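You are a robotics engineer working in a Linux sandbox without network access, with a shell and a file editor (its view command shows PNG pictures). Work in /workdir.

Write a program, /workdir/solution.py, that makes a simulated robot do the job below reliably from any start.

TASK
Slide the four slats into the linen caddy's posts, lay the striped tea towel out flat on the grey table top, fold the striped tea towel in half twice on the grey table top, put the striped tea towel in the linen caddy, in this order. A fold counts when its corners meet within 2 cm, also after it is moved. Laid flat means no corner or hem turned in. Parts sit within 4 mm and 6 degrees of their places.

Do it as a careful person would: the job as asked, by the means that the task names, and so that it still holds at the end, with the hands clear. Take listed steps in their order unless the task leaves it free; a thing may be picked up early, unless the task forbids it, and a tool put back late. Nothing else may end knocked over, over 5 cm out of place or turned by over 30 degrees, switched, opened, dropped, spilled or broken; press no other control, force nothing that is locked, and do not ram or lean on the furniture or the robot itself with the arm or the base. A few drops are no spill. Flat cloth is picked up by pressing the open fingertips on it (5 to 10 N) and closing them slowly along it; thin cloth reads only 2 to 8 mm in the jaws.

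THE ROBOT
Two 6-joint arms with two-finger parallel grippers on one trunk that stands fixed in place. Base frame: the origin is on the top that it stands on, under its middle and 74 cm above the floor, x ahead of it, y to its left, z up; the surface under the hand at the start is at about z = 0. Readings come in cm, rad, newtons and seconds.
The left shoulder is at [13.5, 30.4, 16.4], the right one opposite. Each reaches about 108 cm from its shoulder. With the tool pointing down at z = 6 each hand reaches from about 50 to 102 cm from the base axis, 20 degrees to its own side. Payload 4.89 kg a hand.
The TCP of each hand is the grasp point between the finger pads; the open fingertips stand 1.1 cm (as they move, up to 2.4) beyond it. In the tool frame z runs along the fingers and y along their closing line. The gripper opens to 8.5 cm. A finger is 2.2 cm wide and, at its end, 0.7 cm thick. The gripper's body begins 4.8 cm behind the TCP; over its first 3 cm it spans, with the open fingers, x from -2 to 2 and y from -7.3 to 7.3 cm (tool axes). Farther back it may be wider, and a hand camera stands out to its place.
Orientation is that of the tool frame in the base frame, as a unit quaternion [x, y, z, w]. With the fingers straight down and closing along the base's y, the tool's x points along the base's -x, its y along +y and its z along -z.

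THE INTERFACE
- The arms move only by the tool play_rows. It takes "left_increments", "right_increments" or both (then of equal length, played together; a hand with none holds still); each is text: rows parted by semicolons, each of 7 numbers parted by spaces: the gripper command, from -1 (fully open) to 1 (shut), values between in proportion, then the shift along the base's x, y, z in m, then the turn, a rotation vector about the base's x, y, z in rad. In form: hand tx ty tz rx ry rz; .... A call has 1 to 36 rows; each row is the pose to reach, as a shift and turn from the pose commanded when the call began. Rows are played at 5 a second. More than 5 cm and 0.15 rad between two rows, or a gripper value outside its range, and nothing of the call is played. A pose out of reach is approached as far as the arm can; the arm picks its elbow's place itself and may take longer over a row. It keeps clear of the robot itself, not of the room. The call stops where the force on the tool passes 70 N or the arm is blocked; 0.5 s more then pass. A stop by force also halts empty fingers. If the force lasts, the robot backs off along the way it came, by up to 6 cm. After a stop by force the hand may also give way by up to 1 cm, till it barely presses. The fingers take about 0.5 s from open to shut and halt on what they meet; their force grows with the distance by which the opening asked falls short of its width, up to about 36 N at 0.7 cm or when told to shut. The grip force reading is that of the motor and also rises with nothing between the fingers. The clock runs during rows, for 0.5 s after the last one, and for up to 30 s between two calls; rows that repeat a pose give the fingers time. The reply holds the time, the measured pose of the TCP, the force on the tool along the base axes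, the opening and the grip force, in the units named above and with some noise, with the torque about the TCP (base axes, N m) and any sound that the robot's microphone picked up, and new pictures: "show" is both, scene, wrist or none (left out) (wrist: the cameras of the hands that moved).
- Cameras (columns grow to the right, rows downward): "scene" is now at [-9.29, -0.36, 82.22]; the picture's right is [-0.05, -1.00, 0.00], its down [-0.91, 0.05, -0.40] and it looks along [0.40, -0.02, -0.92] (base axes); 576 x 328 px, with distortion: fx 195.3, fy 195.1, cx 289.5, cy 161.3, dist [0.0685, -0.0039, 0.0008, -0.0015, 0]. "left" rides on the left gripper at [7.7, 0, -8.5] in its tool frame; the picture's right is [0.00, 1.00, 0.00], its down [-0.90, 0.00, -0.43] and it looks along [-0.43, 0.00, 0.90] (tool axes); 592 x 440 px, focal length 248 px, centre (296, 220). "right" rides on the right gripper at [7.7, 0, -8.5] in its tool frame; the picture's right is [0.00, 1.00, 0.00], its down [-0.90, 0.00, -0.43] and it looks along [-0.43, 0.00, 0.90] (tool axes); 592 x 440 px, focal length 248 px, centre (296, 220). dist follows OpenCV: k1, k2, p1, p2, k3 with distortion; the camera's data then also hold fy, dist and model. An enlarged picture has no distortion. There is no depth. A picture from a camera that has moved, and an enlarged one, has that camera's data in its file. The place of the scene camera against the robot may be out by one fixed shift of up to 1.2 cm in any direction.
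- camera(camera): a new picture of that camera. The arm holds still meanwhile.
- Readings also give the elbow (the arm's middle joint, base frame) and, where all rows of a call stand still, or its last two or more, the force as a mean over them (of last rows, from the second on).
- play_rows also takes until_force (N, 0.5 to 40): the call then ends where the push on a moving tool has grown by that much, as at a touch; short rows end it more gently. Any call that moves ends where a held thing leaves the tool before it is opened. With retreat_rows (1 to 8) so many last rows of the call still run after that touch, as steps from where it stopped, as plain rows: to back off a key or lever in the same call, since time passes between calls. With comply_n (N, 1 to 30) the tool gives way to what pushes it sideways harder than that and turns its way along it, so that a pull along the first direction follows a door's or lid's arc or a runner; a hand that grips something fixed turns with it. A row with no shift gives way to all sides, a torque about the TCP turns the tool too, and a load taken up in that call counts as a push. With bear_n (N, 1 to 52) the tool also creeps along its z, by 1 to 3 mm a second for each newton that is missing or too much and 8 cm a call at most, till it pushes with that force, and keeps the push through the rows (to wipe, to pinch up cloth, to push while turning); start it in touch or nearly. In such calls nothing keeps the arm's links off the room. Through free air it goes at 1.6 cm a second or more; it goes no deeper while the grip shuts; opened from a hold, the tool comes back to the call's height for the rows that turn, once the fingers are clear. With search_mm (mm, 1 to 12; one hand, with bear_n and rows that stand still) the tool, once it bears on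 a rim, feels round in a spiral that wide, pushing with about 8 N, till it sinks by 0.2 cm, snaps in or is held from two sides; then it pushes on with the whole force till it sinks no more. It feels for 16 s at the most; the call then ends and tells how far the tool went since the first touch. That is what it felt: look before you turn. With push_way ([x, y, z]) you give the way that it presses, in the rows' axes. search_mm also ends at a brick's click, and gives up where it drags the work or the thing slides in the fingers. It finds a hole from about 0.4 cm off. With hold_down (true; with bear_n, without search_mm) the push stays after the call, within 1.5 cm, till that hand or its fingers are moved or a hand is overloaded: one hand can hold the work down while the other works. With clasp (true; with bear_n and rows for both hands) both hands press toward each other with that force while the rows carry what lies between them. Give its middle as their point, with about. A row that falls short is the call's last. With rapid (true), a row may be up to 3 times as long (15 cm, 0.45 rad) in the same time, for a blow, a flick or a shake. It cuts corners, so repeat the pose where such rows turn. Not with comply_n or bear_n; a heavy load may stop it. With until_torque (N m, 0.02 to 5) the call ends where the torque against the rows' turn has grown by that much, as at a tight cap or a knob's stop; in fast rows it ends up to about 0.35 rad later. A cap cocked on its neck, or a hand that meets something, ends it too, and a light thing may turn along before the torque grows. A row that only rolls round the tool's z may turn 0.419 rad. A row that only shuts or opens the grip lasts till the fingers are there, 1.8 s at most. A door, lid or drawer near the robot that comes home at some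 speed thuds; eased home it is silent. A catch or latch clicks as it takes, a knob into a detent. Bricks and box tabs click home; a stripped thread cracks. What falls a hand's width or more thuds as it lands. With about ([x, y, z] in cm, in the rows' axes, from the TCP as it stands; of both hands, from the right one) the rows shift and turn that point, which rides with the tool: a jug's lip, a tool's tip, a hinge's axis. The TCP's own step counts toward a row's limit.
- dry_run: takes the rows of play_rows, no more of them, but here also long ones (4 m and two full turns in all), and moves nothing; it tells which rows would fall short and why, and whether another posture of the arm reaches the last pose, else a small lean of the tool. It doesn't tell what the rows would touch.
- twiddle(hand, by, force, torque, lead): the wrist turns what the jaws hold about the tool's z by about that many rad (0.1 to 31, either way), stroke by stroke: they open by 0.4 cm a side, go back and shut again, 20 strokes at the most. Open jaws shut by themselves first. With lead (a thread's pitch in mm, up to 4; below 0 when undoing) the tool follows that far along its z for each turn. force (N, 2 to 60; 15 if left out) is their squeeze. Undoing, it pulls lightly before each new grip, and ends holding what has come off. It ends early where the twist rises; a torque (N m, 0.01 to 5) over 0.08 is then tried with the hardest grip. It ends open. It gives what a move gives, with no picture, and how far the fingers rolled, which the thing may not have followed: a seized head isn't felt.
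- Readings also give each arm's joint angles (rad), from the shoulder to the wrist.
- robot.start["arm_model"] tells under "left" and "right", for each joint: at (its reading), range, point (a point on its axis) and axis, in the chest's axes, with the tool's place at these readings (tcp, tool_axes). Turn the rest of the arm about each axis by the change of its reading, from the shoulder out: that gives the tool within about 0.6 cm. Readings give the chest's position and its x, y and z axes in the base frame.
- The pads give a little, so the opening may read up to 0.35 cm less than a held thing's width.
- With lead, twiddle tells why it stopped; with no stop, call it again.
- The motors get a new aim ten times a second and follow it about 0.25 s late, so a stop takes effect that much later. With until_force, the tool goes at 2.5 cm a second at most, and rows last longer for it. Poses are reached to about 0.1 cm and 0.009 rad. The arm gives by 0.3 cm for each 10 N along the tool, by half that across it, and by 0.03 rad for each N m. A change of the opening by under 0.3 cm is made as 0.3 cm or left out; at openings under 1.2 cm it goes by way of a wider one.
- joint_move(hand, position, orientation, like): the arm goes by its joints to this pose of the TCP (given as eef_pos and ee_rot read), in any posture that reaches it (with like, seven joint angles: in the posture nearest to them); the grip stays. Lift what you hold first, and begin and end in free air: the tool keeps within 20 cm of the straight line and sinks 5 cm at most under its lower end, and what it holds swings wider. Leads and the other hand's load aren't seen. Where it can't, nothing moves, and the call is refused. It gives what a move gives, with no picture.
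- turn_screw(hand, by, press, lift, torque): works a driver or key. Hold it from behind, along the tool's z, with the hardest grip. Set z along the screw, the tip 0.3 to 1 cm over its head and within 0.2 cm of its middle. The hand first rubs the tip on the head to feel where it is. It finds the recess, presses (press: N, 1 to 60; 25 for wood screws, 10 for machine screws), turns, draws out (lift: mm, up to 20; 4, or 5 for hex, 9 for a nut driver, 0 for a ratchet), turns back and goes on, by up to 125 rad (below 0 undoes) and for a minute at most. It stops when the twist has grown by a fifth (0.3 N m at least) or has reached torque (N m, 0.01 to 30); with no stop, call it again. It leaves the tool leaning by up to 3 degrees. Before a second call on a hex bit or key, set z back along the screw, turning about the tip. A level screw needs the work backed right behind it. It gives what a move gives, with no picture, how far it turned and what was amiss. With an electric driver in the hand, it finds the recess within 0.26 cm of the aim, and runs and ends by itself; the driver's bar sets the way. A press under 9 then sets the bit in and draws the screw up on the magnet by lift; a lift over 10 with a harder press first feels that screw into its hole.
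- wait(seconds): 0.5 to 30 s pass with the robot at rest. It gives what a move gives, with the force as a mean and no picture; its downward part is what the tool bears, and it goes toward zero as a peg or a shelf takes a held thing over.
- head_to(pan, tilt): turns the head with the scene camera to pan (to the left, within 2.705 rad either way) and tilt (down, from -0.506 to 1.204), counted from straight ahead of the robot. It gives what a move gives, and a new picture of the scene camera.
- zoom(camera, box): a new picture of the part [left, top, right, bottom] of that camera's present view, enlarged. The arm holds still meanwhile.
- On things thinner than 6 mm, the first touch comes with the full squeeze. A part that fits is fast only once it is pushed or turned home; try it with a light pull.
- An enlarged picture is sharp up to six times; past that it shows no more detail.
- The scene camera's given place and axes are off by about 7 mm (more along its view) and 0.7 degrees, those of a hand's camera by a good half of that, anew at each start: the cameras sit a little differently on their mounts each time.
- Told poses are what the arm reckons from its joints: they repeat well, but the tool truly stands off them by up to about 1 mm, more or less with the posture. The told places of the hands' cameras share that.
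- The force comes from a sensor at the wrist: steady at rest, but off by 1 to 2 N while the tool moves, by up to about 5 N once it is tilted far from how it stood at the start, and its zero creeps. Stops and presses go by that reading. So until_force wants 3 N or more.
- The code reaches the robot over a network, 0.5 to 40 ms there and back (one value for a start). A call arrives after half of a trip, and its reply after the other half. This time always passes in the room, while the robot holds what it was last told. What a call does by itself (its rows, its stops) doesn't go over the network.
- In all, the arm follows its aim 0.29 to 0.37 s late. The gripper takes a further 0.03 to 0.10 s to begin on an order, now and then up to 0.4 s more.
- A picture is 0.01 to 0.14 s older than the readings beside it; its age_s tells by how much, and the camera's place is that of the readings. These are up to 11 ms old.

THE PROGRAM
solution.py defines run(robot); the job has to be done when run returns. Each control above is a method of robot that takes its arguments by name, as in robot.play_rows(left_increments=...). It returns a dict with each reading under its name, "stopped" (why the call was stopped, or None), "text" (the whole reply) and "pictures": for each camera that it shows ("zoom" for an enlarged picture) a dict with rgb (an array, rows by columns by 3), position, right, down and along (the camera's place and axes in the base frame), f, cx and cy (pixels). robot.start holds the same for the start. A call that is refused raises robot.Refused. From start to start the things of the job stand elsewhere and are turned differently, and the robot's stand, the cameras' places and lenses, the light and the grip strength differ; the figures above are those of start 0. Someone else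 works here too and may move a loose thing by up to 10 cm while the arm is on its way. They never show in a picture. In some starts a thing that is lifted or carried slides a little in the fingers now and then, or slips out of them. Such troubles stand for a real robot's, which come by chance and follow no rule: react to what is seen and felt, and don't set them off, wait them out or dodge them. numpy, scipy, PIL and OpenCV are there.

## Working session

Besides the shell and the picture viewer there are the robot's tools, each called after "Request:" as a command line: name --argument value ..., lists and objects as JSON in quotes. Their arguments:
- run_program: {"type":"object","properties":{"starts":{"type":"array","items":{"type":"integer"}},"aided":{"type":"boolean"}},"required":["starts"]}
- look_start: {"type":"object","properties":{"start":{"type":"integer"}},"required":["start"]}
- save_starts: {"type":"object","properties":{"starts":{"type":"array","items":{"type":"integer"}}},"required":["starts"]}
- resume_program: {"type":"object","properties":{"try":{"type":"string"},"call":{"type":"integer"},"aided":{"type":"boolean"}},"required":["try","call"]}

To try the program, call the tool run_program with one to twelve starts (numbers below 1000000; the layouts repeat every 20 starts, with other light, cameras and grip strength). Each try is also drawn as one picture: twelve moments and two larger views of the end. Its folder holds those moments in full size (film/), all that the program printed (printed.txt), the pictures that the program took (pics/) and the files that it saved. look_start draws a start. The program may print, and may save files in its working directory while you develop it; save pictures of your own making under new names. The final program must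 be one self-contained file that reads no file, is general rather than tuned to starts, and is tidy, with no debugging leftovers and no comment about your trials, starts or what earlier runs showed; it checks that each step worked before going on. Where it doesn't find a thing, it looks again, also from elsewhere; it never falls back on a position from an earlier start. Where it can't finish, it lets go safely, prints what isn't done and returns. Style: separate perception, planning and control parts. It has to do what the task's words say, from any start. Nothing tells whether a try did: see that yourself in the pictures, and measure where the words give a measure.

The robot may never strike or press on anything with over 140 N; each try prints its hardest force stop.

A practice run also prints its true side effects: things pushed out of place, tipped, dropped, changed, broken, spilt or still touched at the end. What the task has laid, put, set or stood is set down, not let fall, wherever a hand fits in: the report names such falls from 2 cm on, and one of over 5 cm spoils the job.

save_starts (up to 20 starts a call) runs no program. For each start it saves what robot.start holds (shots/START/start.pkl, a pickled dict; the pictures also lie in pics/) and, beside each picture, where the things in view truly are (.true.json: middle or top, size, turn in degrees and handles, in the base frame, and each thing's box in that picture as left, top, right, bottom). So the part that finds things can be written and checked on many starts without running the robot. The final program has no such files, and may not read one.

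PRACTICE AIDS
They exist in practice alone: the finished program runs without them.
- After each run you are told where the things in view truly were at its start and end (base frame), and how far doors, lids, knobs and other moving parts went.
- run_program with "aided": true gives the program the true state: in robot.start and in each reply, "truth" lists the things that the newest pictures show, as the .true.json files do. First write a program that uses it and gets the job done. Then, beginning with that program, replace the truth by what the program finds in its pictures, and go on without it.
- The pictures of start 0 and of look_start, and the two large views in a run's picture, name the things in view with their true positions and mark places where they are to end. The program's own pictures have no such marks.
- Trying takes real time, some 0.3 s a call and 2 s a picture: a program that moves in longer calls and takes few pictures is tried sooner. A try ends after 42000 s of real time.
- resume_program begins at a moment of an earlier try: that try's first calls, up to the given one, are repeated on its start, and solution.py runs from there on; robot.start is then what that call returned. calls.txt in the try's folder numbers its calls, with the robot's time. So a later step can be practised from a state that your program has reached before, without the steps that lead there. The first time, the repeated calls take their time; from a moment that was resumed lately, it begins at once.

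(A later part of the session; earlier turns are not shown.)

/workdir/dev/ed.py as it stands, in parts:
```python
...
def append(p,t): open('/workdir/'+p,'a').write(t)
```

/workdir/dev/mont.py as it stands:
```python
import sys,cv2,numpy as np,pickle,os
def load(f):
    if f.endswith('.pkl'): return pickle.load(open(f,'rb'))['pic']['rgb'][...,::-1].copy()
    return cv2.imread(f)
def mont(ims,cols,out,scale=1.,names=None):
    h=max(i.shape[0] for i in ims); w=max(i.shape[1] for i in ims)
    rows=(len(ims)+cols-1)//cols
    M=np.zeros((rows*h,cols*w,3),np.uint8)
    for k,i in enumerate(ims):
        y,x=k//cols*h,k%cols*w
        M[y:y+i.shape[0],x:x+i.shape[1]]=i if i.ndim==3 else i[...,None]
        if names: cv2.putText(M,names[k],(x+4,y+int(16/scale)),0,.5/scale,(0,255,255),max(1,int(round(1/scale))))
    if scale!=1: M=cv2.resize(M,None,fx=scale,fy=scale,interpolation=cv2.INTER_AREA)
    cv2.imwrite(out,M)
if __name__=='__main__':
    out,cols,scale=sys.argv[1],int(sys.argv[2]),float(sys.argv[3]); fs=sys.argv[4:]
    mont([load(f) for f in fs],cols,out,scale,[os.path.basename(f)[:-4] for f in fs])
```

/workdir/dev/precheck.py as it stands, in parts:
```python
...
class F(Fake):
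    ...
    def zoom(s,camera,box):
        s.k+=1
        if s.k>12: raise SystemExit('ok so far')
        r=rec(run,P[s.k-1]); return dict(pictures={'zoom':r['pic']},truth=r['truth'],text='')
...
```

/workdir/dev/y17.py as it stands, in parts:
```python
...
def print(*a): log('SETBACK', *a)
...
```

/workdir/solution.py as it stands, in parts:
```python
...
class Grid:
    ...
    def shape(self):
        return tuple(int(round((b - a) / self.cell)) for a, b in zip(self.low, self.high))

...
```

```bash
cd /workdir && cmp solution.py old/final_v4.py && cmp solution.py runs/128_start347/solution.py && echo same && python3 - <<'E'
import numpy as np
R={336:([45.5,7.5,90],[[45.5,-3.4,180],[59.5,7.6,90],[31.5,7.7,90],[45.6,18.5,180]],[[33.0,12.6,1.3],[33.6,13.2,1.5],[33.4,14.2,1.1],[33.5,14.0,1.2]]),
337:([45.5,7.5,90],[[45.5,-3.5,180],[59.4,7.5,90],[31.5,7.5,90],[45.5,18.5,180]],[[33.5,14.0,1.3],[33.8,14.6,1.4],[33.8,14.3,0.9],[34.0,13.8,1.1]]),
338:([45.4,7.5,90],[[45.3,-3.5,180],[59.3,7.4,-90],[31.5,7.6,-90],[45.3,18.4,180]],[[33.1,14.1,1.1],[33.4,13.6,1.2],[33.6,13.6,1.4],[33.8,13.8,1.4]]),
339:([49.2,6.7,93],[[49.7,-4.3,-177],[63.1,7.5,93],[35.3,5.8,93],[48.6,17.6,-177]],[[37.5,12.4,1.2],[37.4,12.9,1.3],[36.2,11.5,1.3],[36.5,11.8,1.3]]),
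340:([49.1,16.6,97],[[50.4,5.8,-173],[63.0,18.2,97],[35.3,14.9,97],[47.8,27.5,-173]],[[37.2,21.0,1.2],[36.9,21.5,1.5],[36.4,21.4,0.9],[36.5,21.4,1.1]]),
341:([46.4,8.2,91],[[46.6,-2.8,-179],[60.3,8.4,-89],[32.5,8.1,-89],[46.1,19.2,-179]],[[34.5,13.7,1.4],[34.8,14.2,1.6],[34.3,14.9,1.0],[34.5,14.8,1.1]]),
342:([46.8,7.6,90],[[46.8,-3.4,180],[60.8,7.5,90],[32.8,7.5,90],[46.7,18.5,180]],[[34.8,13.6,1.6],[34.8,13.2,1.4],[34.4,13.4,1.1],[34.1,13.4,0.9]]),
343:([46.8,8.2,89],[[46.7,-2.7,179],[60.8,8.0,-91],[32.9,8.5,-91],[47.0,19.2,179]],[[35.6,15.2,1.7],[35.7,15.1,1.2],[35.9,15.0,1.1],[35.9,15.1,0.9]]),
344:([54.1,16.8,93],[[54.6,5.8,-177],[68.0,17.4,-87],[40.2,16.1,-87],[53.6,27.7,-177]],[[42.2,22.7,1.5],[42.5,22.6,1.3],[42.5,23.0,1.1],[42.4,23.2,0.9]]),
345:([45.5,7.5,90],[[45.4,-3.5,180],[59.5,7.3,90],[31.6,7.4,90],[45.4,18.5,180]],[[33.3,14.0,1.3],[34.2,14.4,1.5],[33.9,14.7,1.0],[33.9,14.3,1.2]]),
346:([45.5,7.5,90],[[45.6,-3.5,180],[59.4,7.6,-90],[31.6,7.6,-90],[45.6,18.4,180]],[[34.5,14.1,1.3],[34.4,14.7,1.6],[33.3,14.0,1.3],[33.5,13.8,1.4]]),
347:([40.6,7.4,90],[[40.5,-3.6,180],[54.5,7.3,-90],[26.7,7.3,-90],[40.5,18.4,180]],[[28.2,13.1,1.3],[29.0,14.0,1.5],[28.3,13.7,1.0],[28.6,13.6,1.1]])}
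for k,(c,s,t) in R.items():
    a=np.radians(c[2]-90); M=np.array([[np.cos(a),-np.sin(a)],[np.sin(a),np.cos(a)]])
    want=c[:2]+np.array([[0,-10.97],[13.97,0],[-13.97,0],[0,10.97]])@M.T
    t=np.array(t); print(k,'corners %.2f'%np.linalg.norm(t[:,None]-t,axis=2).max(),'slats %.2f'%np.linalg.norm(np.array(s)[:,:2]-want,axis=1).max())
E
python3 dev/top.py 128 -4 v/a.png; python3 dev/top.py 128 -2 v/b.png
python3 - <<'E'
import sys,glob,cv2,os
sys.path.insert(0,'/workdir/dev')
from mont import mont
ims=[];names=[]
for d in sorted(glob.glob('/workdir/runs/128_*')):
    z=sorted(glob.glob(d+'/pics/*zoom.png')); im=cv2.imread(z[-14]); s=440/im.shape[1]; ims.append(cv2.resize(im,None,fx=s,fy=s,interpolation=cv2.INTER_AREA)); names.append(d[-3:])
mont(ims,4,'/workdir/v/c.png',1.,names)
E
```

```text
same
336 corners 1.66 slats 0.20
337 corners 0.88 slats 0.07
338 corners 0.82 slats 0.12
339 corners 1.84 slats 0.18
340 corners 0.94 slats 0.11
341 corners 1.28 slats 0.16
342 corners 1.01 slats 0.12
343 corners 0.86 slats 0.11
344 corners 0.81 slats 0.14
345 corners 1.00 slats 0.20
346 corners 1.34 slats 0.12
347 corners 1.22 slats 0.12
```

View /workdir/v/c.png

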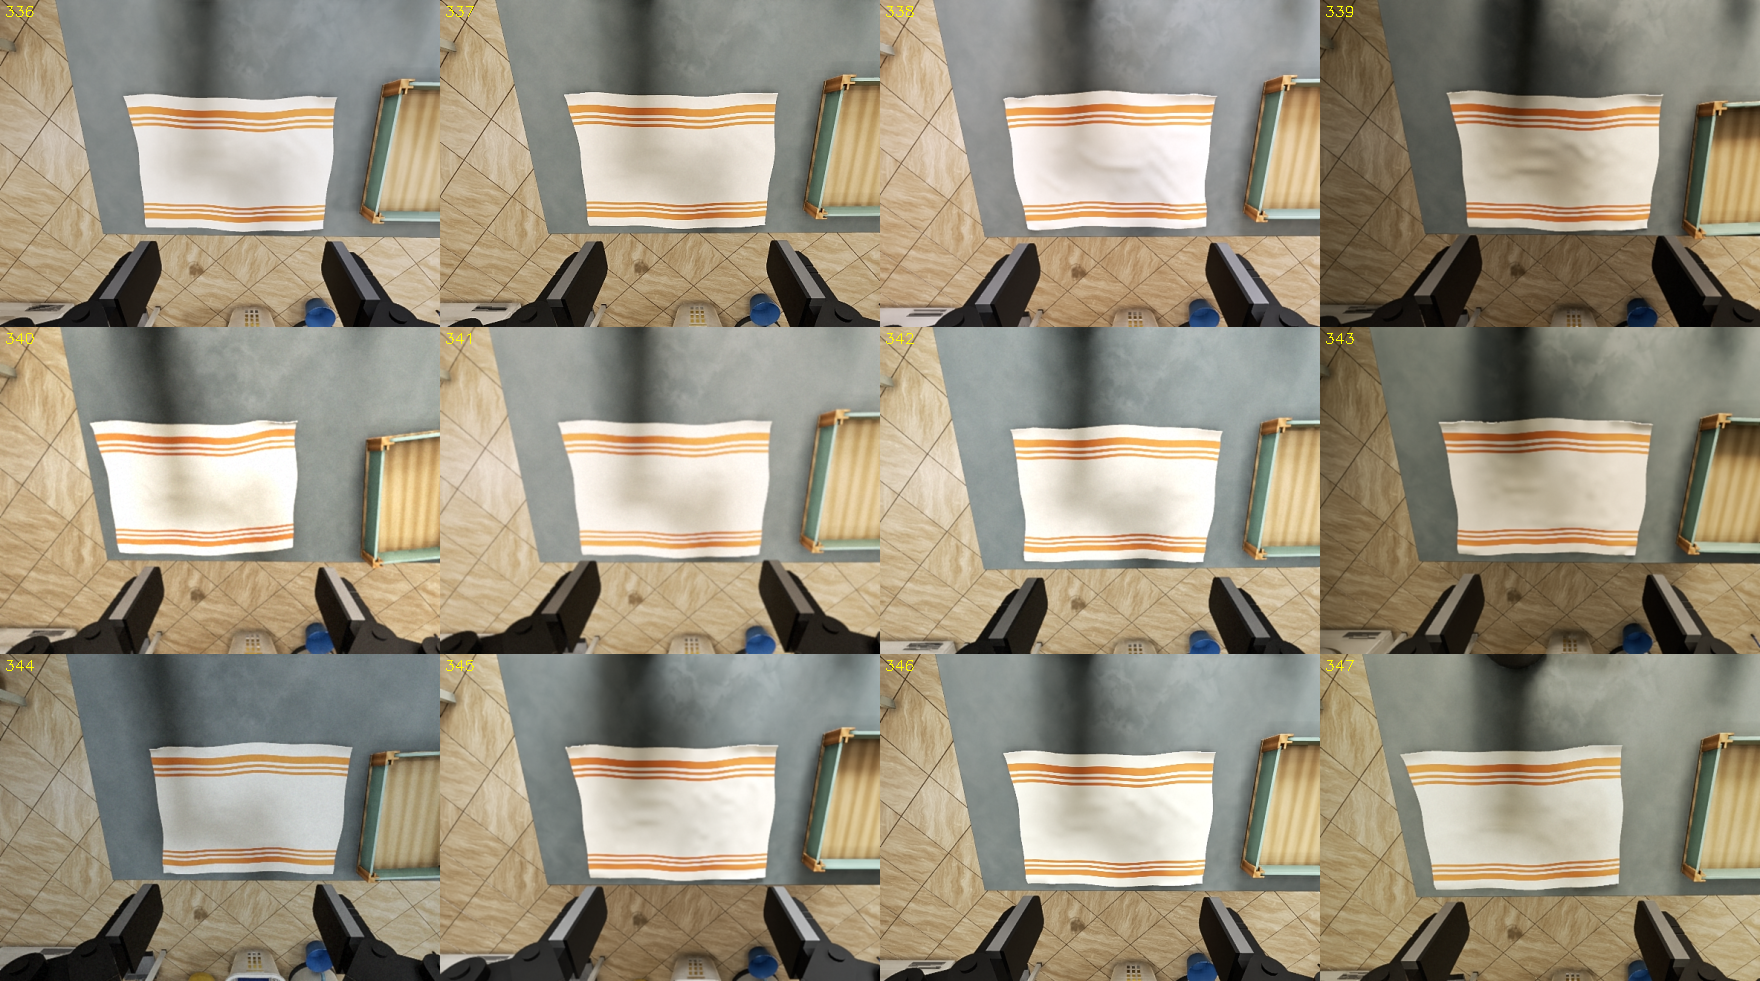

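View /workdir/v/a.png

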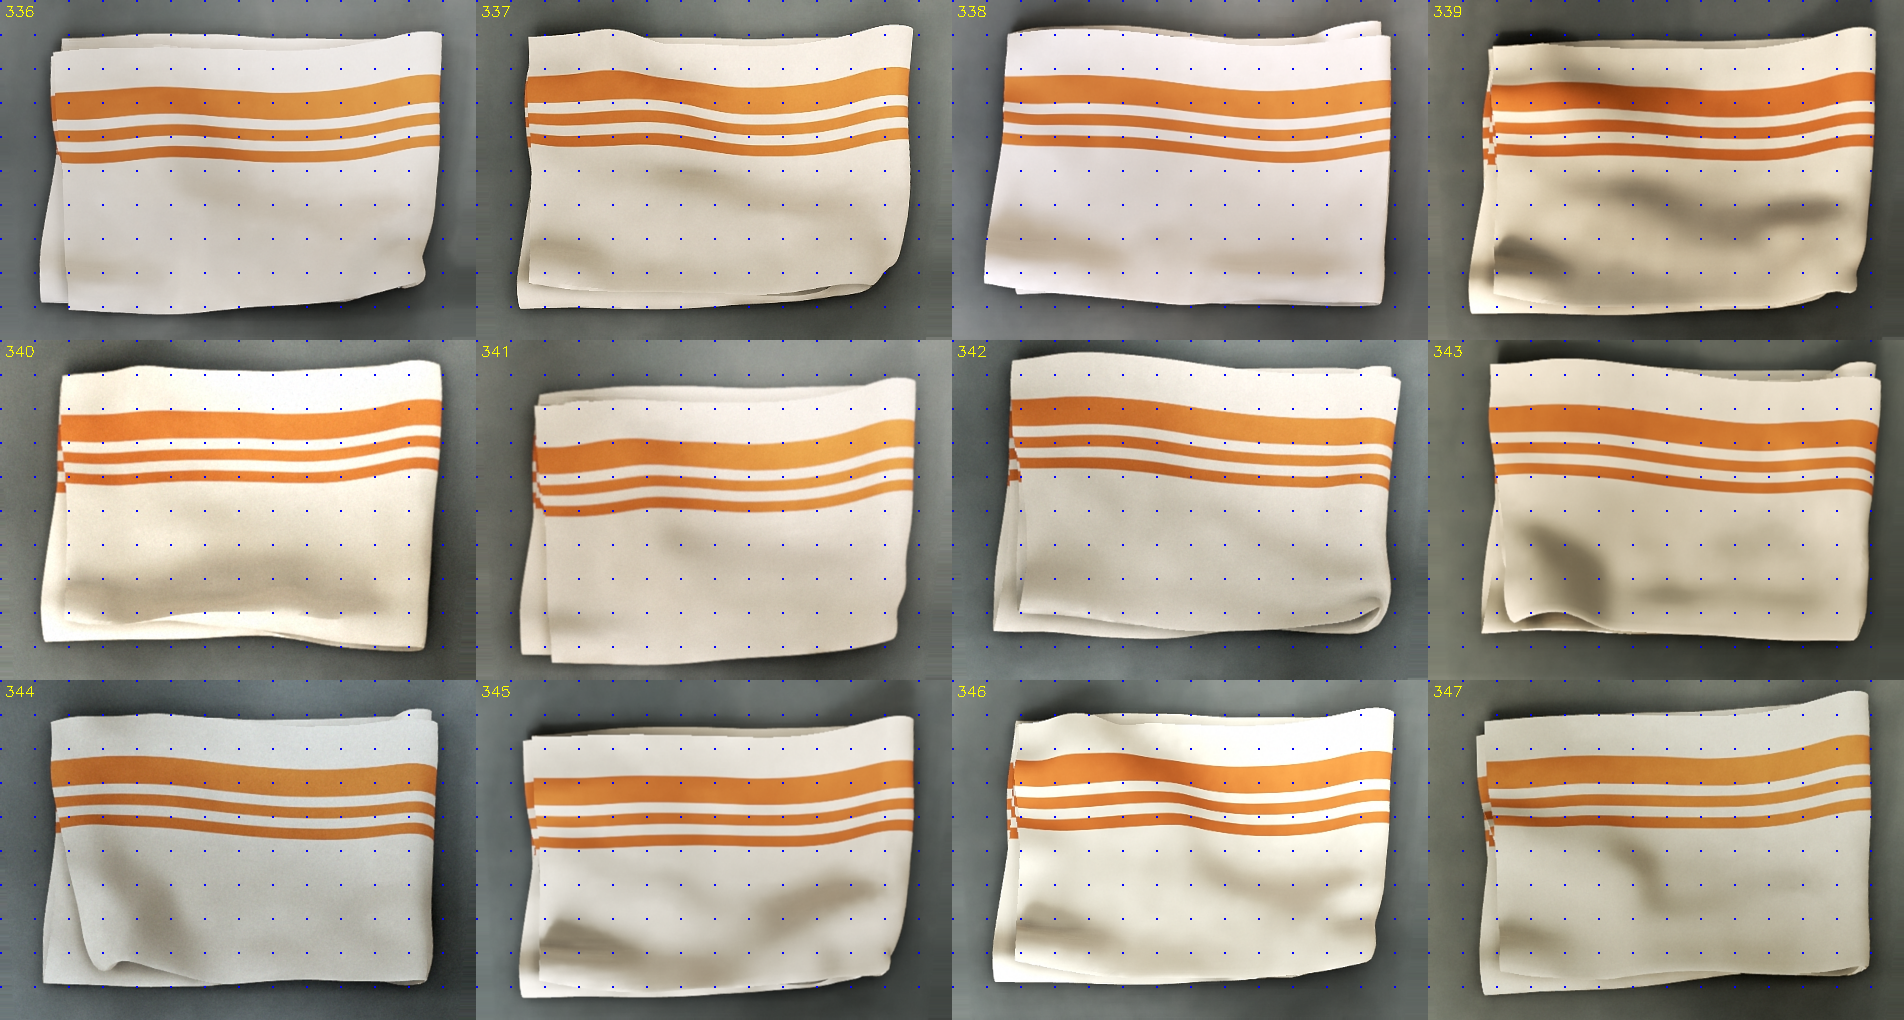

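View /workdir/v/b.png

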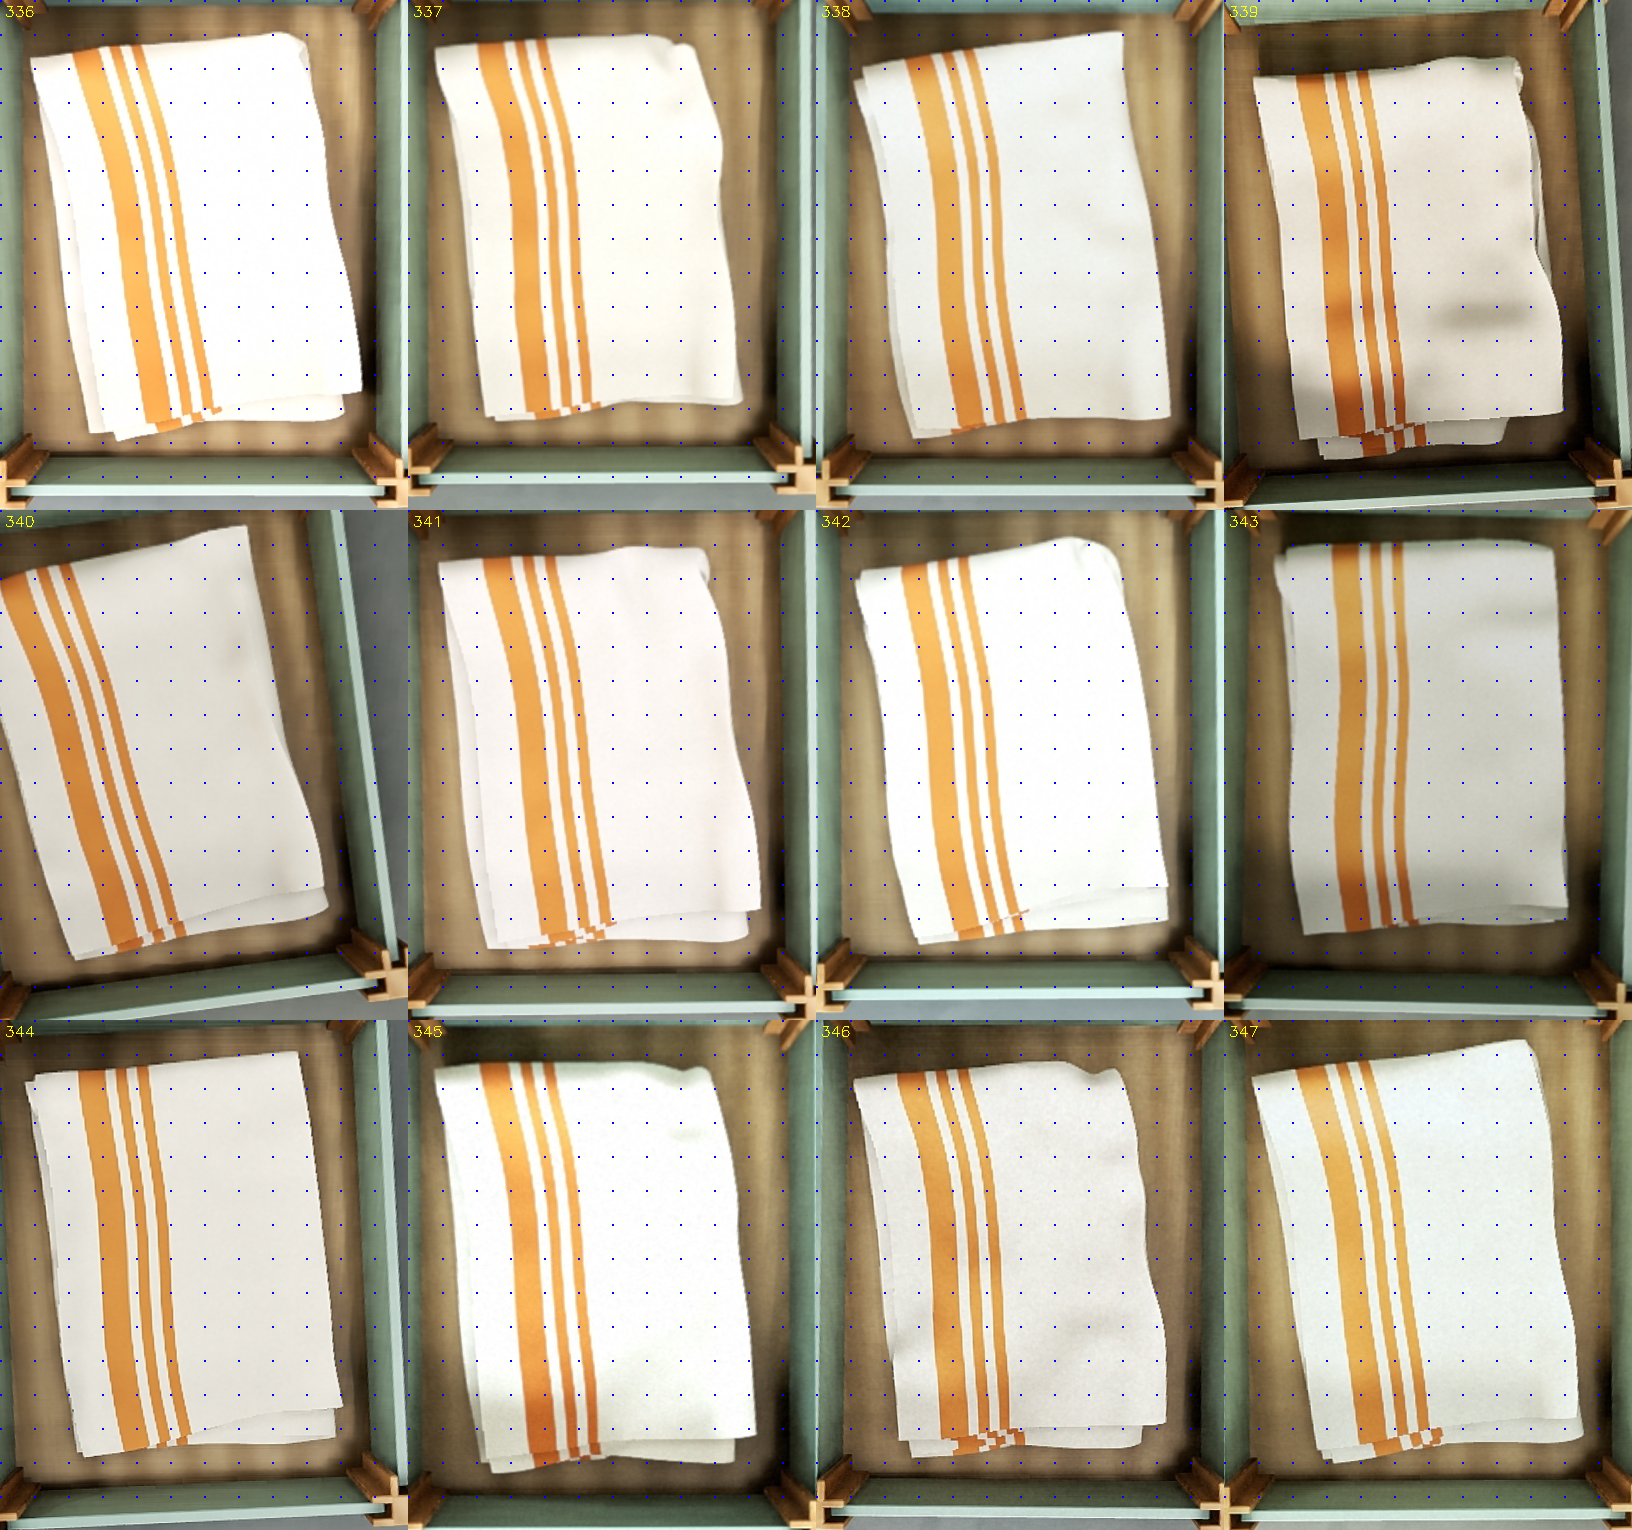

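```bash
cd /workdir && cmp solution.py runs/128_start338/solution.py && grep -nE "#" solution.py | grep -v "# ====" | cut -c1-120; grep -nE "print\(|import " solution.py | cut -c1-140; python3 - <<'E'
import sys,glob,cv2,os
sys.path.insert(0,'/workdir/dev')
from mont import mont
z=sorted(glob.glob('/workdir/runs/128_start338/pics/*zoom.png'))
ims=[];names=[]
for f in z[14:56]:
    im=cv2.imread(f); s=min(260/im.shape[1],200/im.shape[0]); ims.append(cv2.resize(im,None,fx=s,fy=s,interpolation=cv2.INTER_AREA)); names.append(os.path.basename(f)[:3])
mont(ims,7,'/workdir/v/c.png',1.,names)
E
```

```text
22:# The arms.
30:# The gripper and its camera, in the tool frame.
40:# The caddy (x along its long side) and its slats.
54:# The towel; its stripes run along the long hems.
60:# Geometry
167:# Perception: pictures
230:# Perception: the caddy and the slats
536:# Perception: the table and the towel
808:# Planning: poses and paths of the hands
900:# Planning: the slats
907:# Shifts along and across a slat, and turns, with which it is offered to the grooves.
1000:# Planning: the towel
1244:# Control
1396:# The job: keeping track of the caddy
1554:# The job: the slats
1762:# The job: the towel
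2113:# The job: from start to end
6:import itertools
7:from collections import Counter
8:from contextlib import suppress
9:from dataclasses import astuple, dataclass, replace
11:import cv2
12:import numpy as np
13:from scipy import ndimage
14:from scipy.optimize import least_squares
15:from scipy.spatial.transform import Rotation
1263:            print(f"Setback: {setback}")
2126:        print(f"Not done properly: {'; '.join(flaws)}." if flaws else "Done: the folded towel lies in the finished caddy.")
2128:        print(f"Not done: {'; '.join(to_do)} ({setback}).")
```

View /workdir/v/c.png

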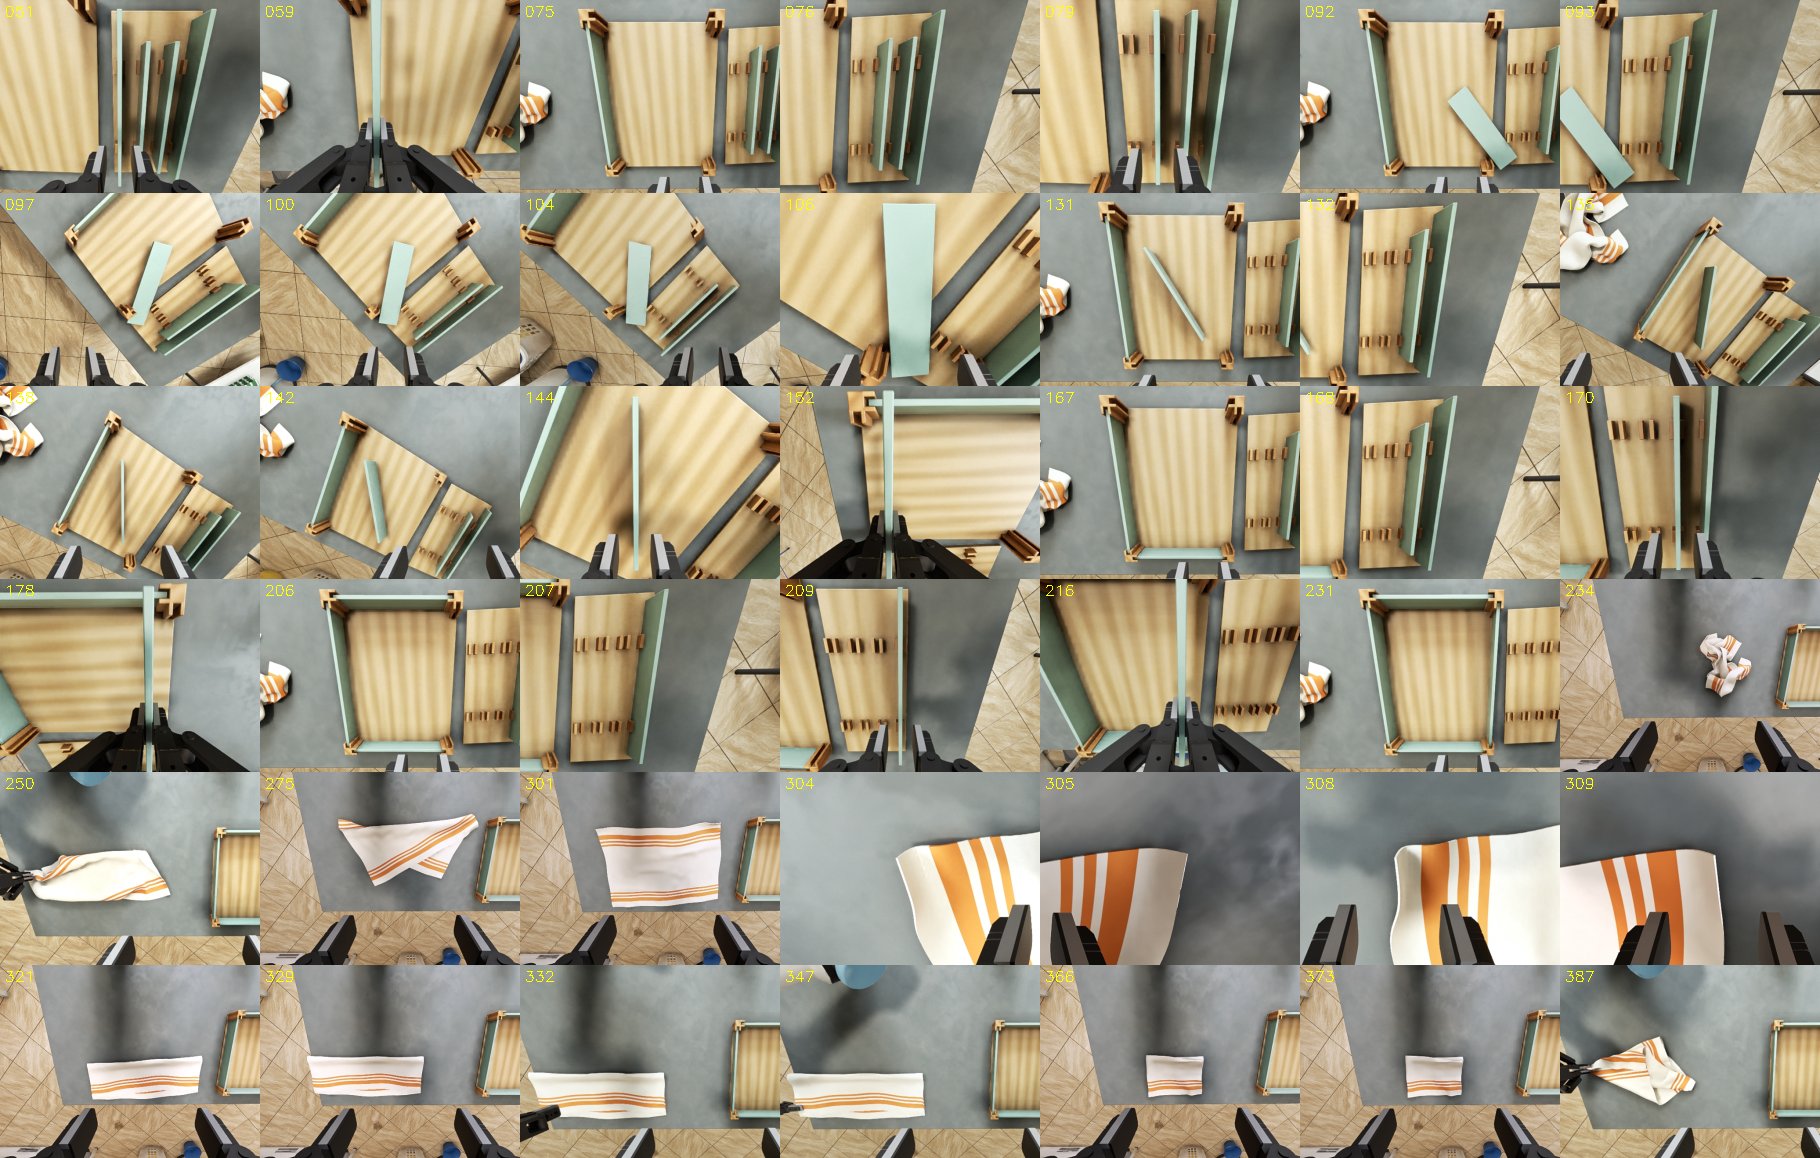

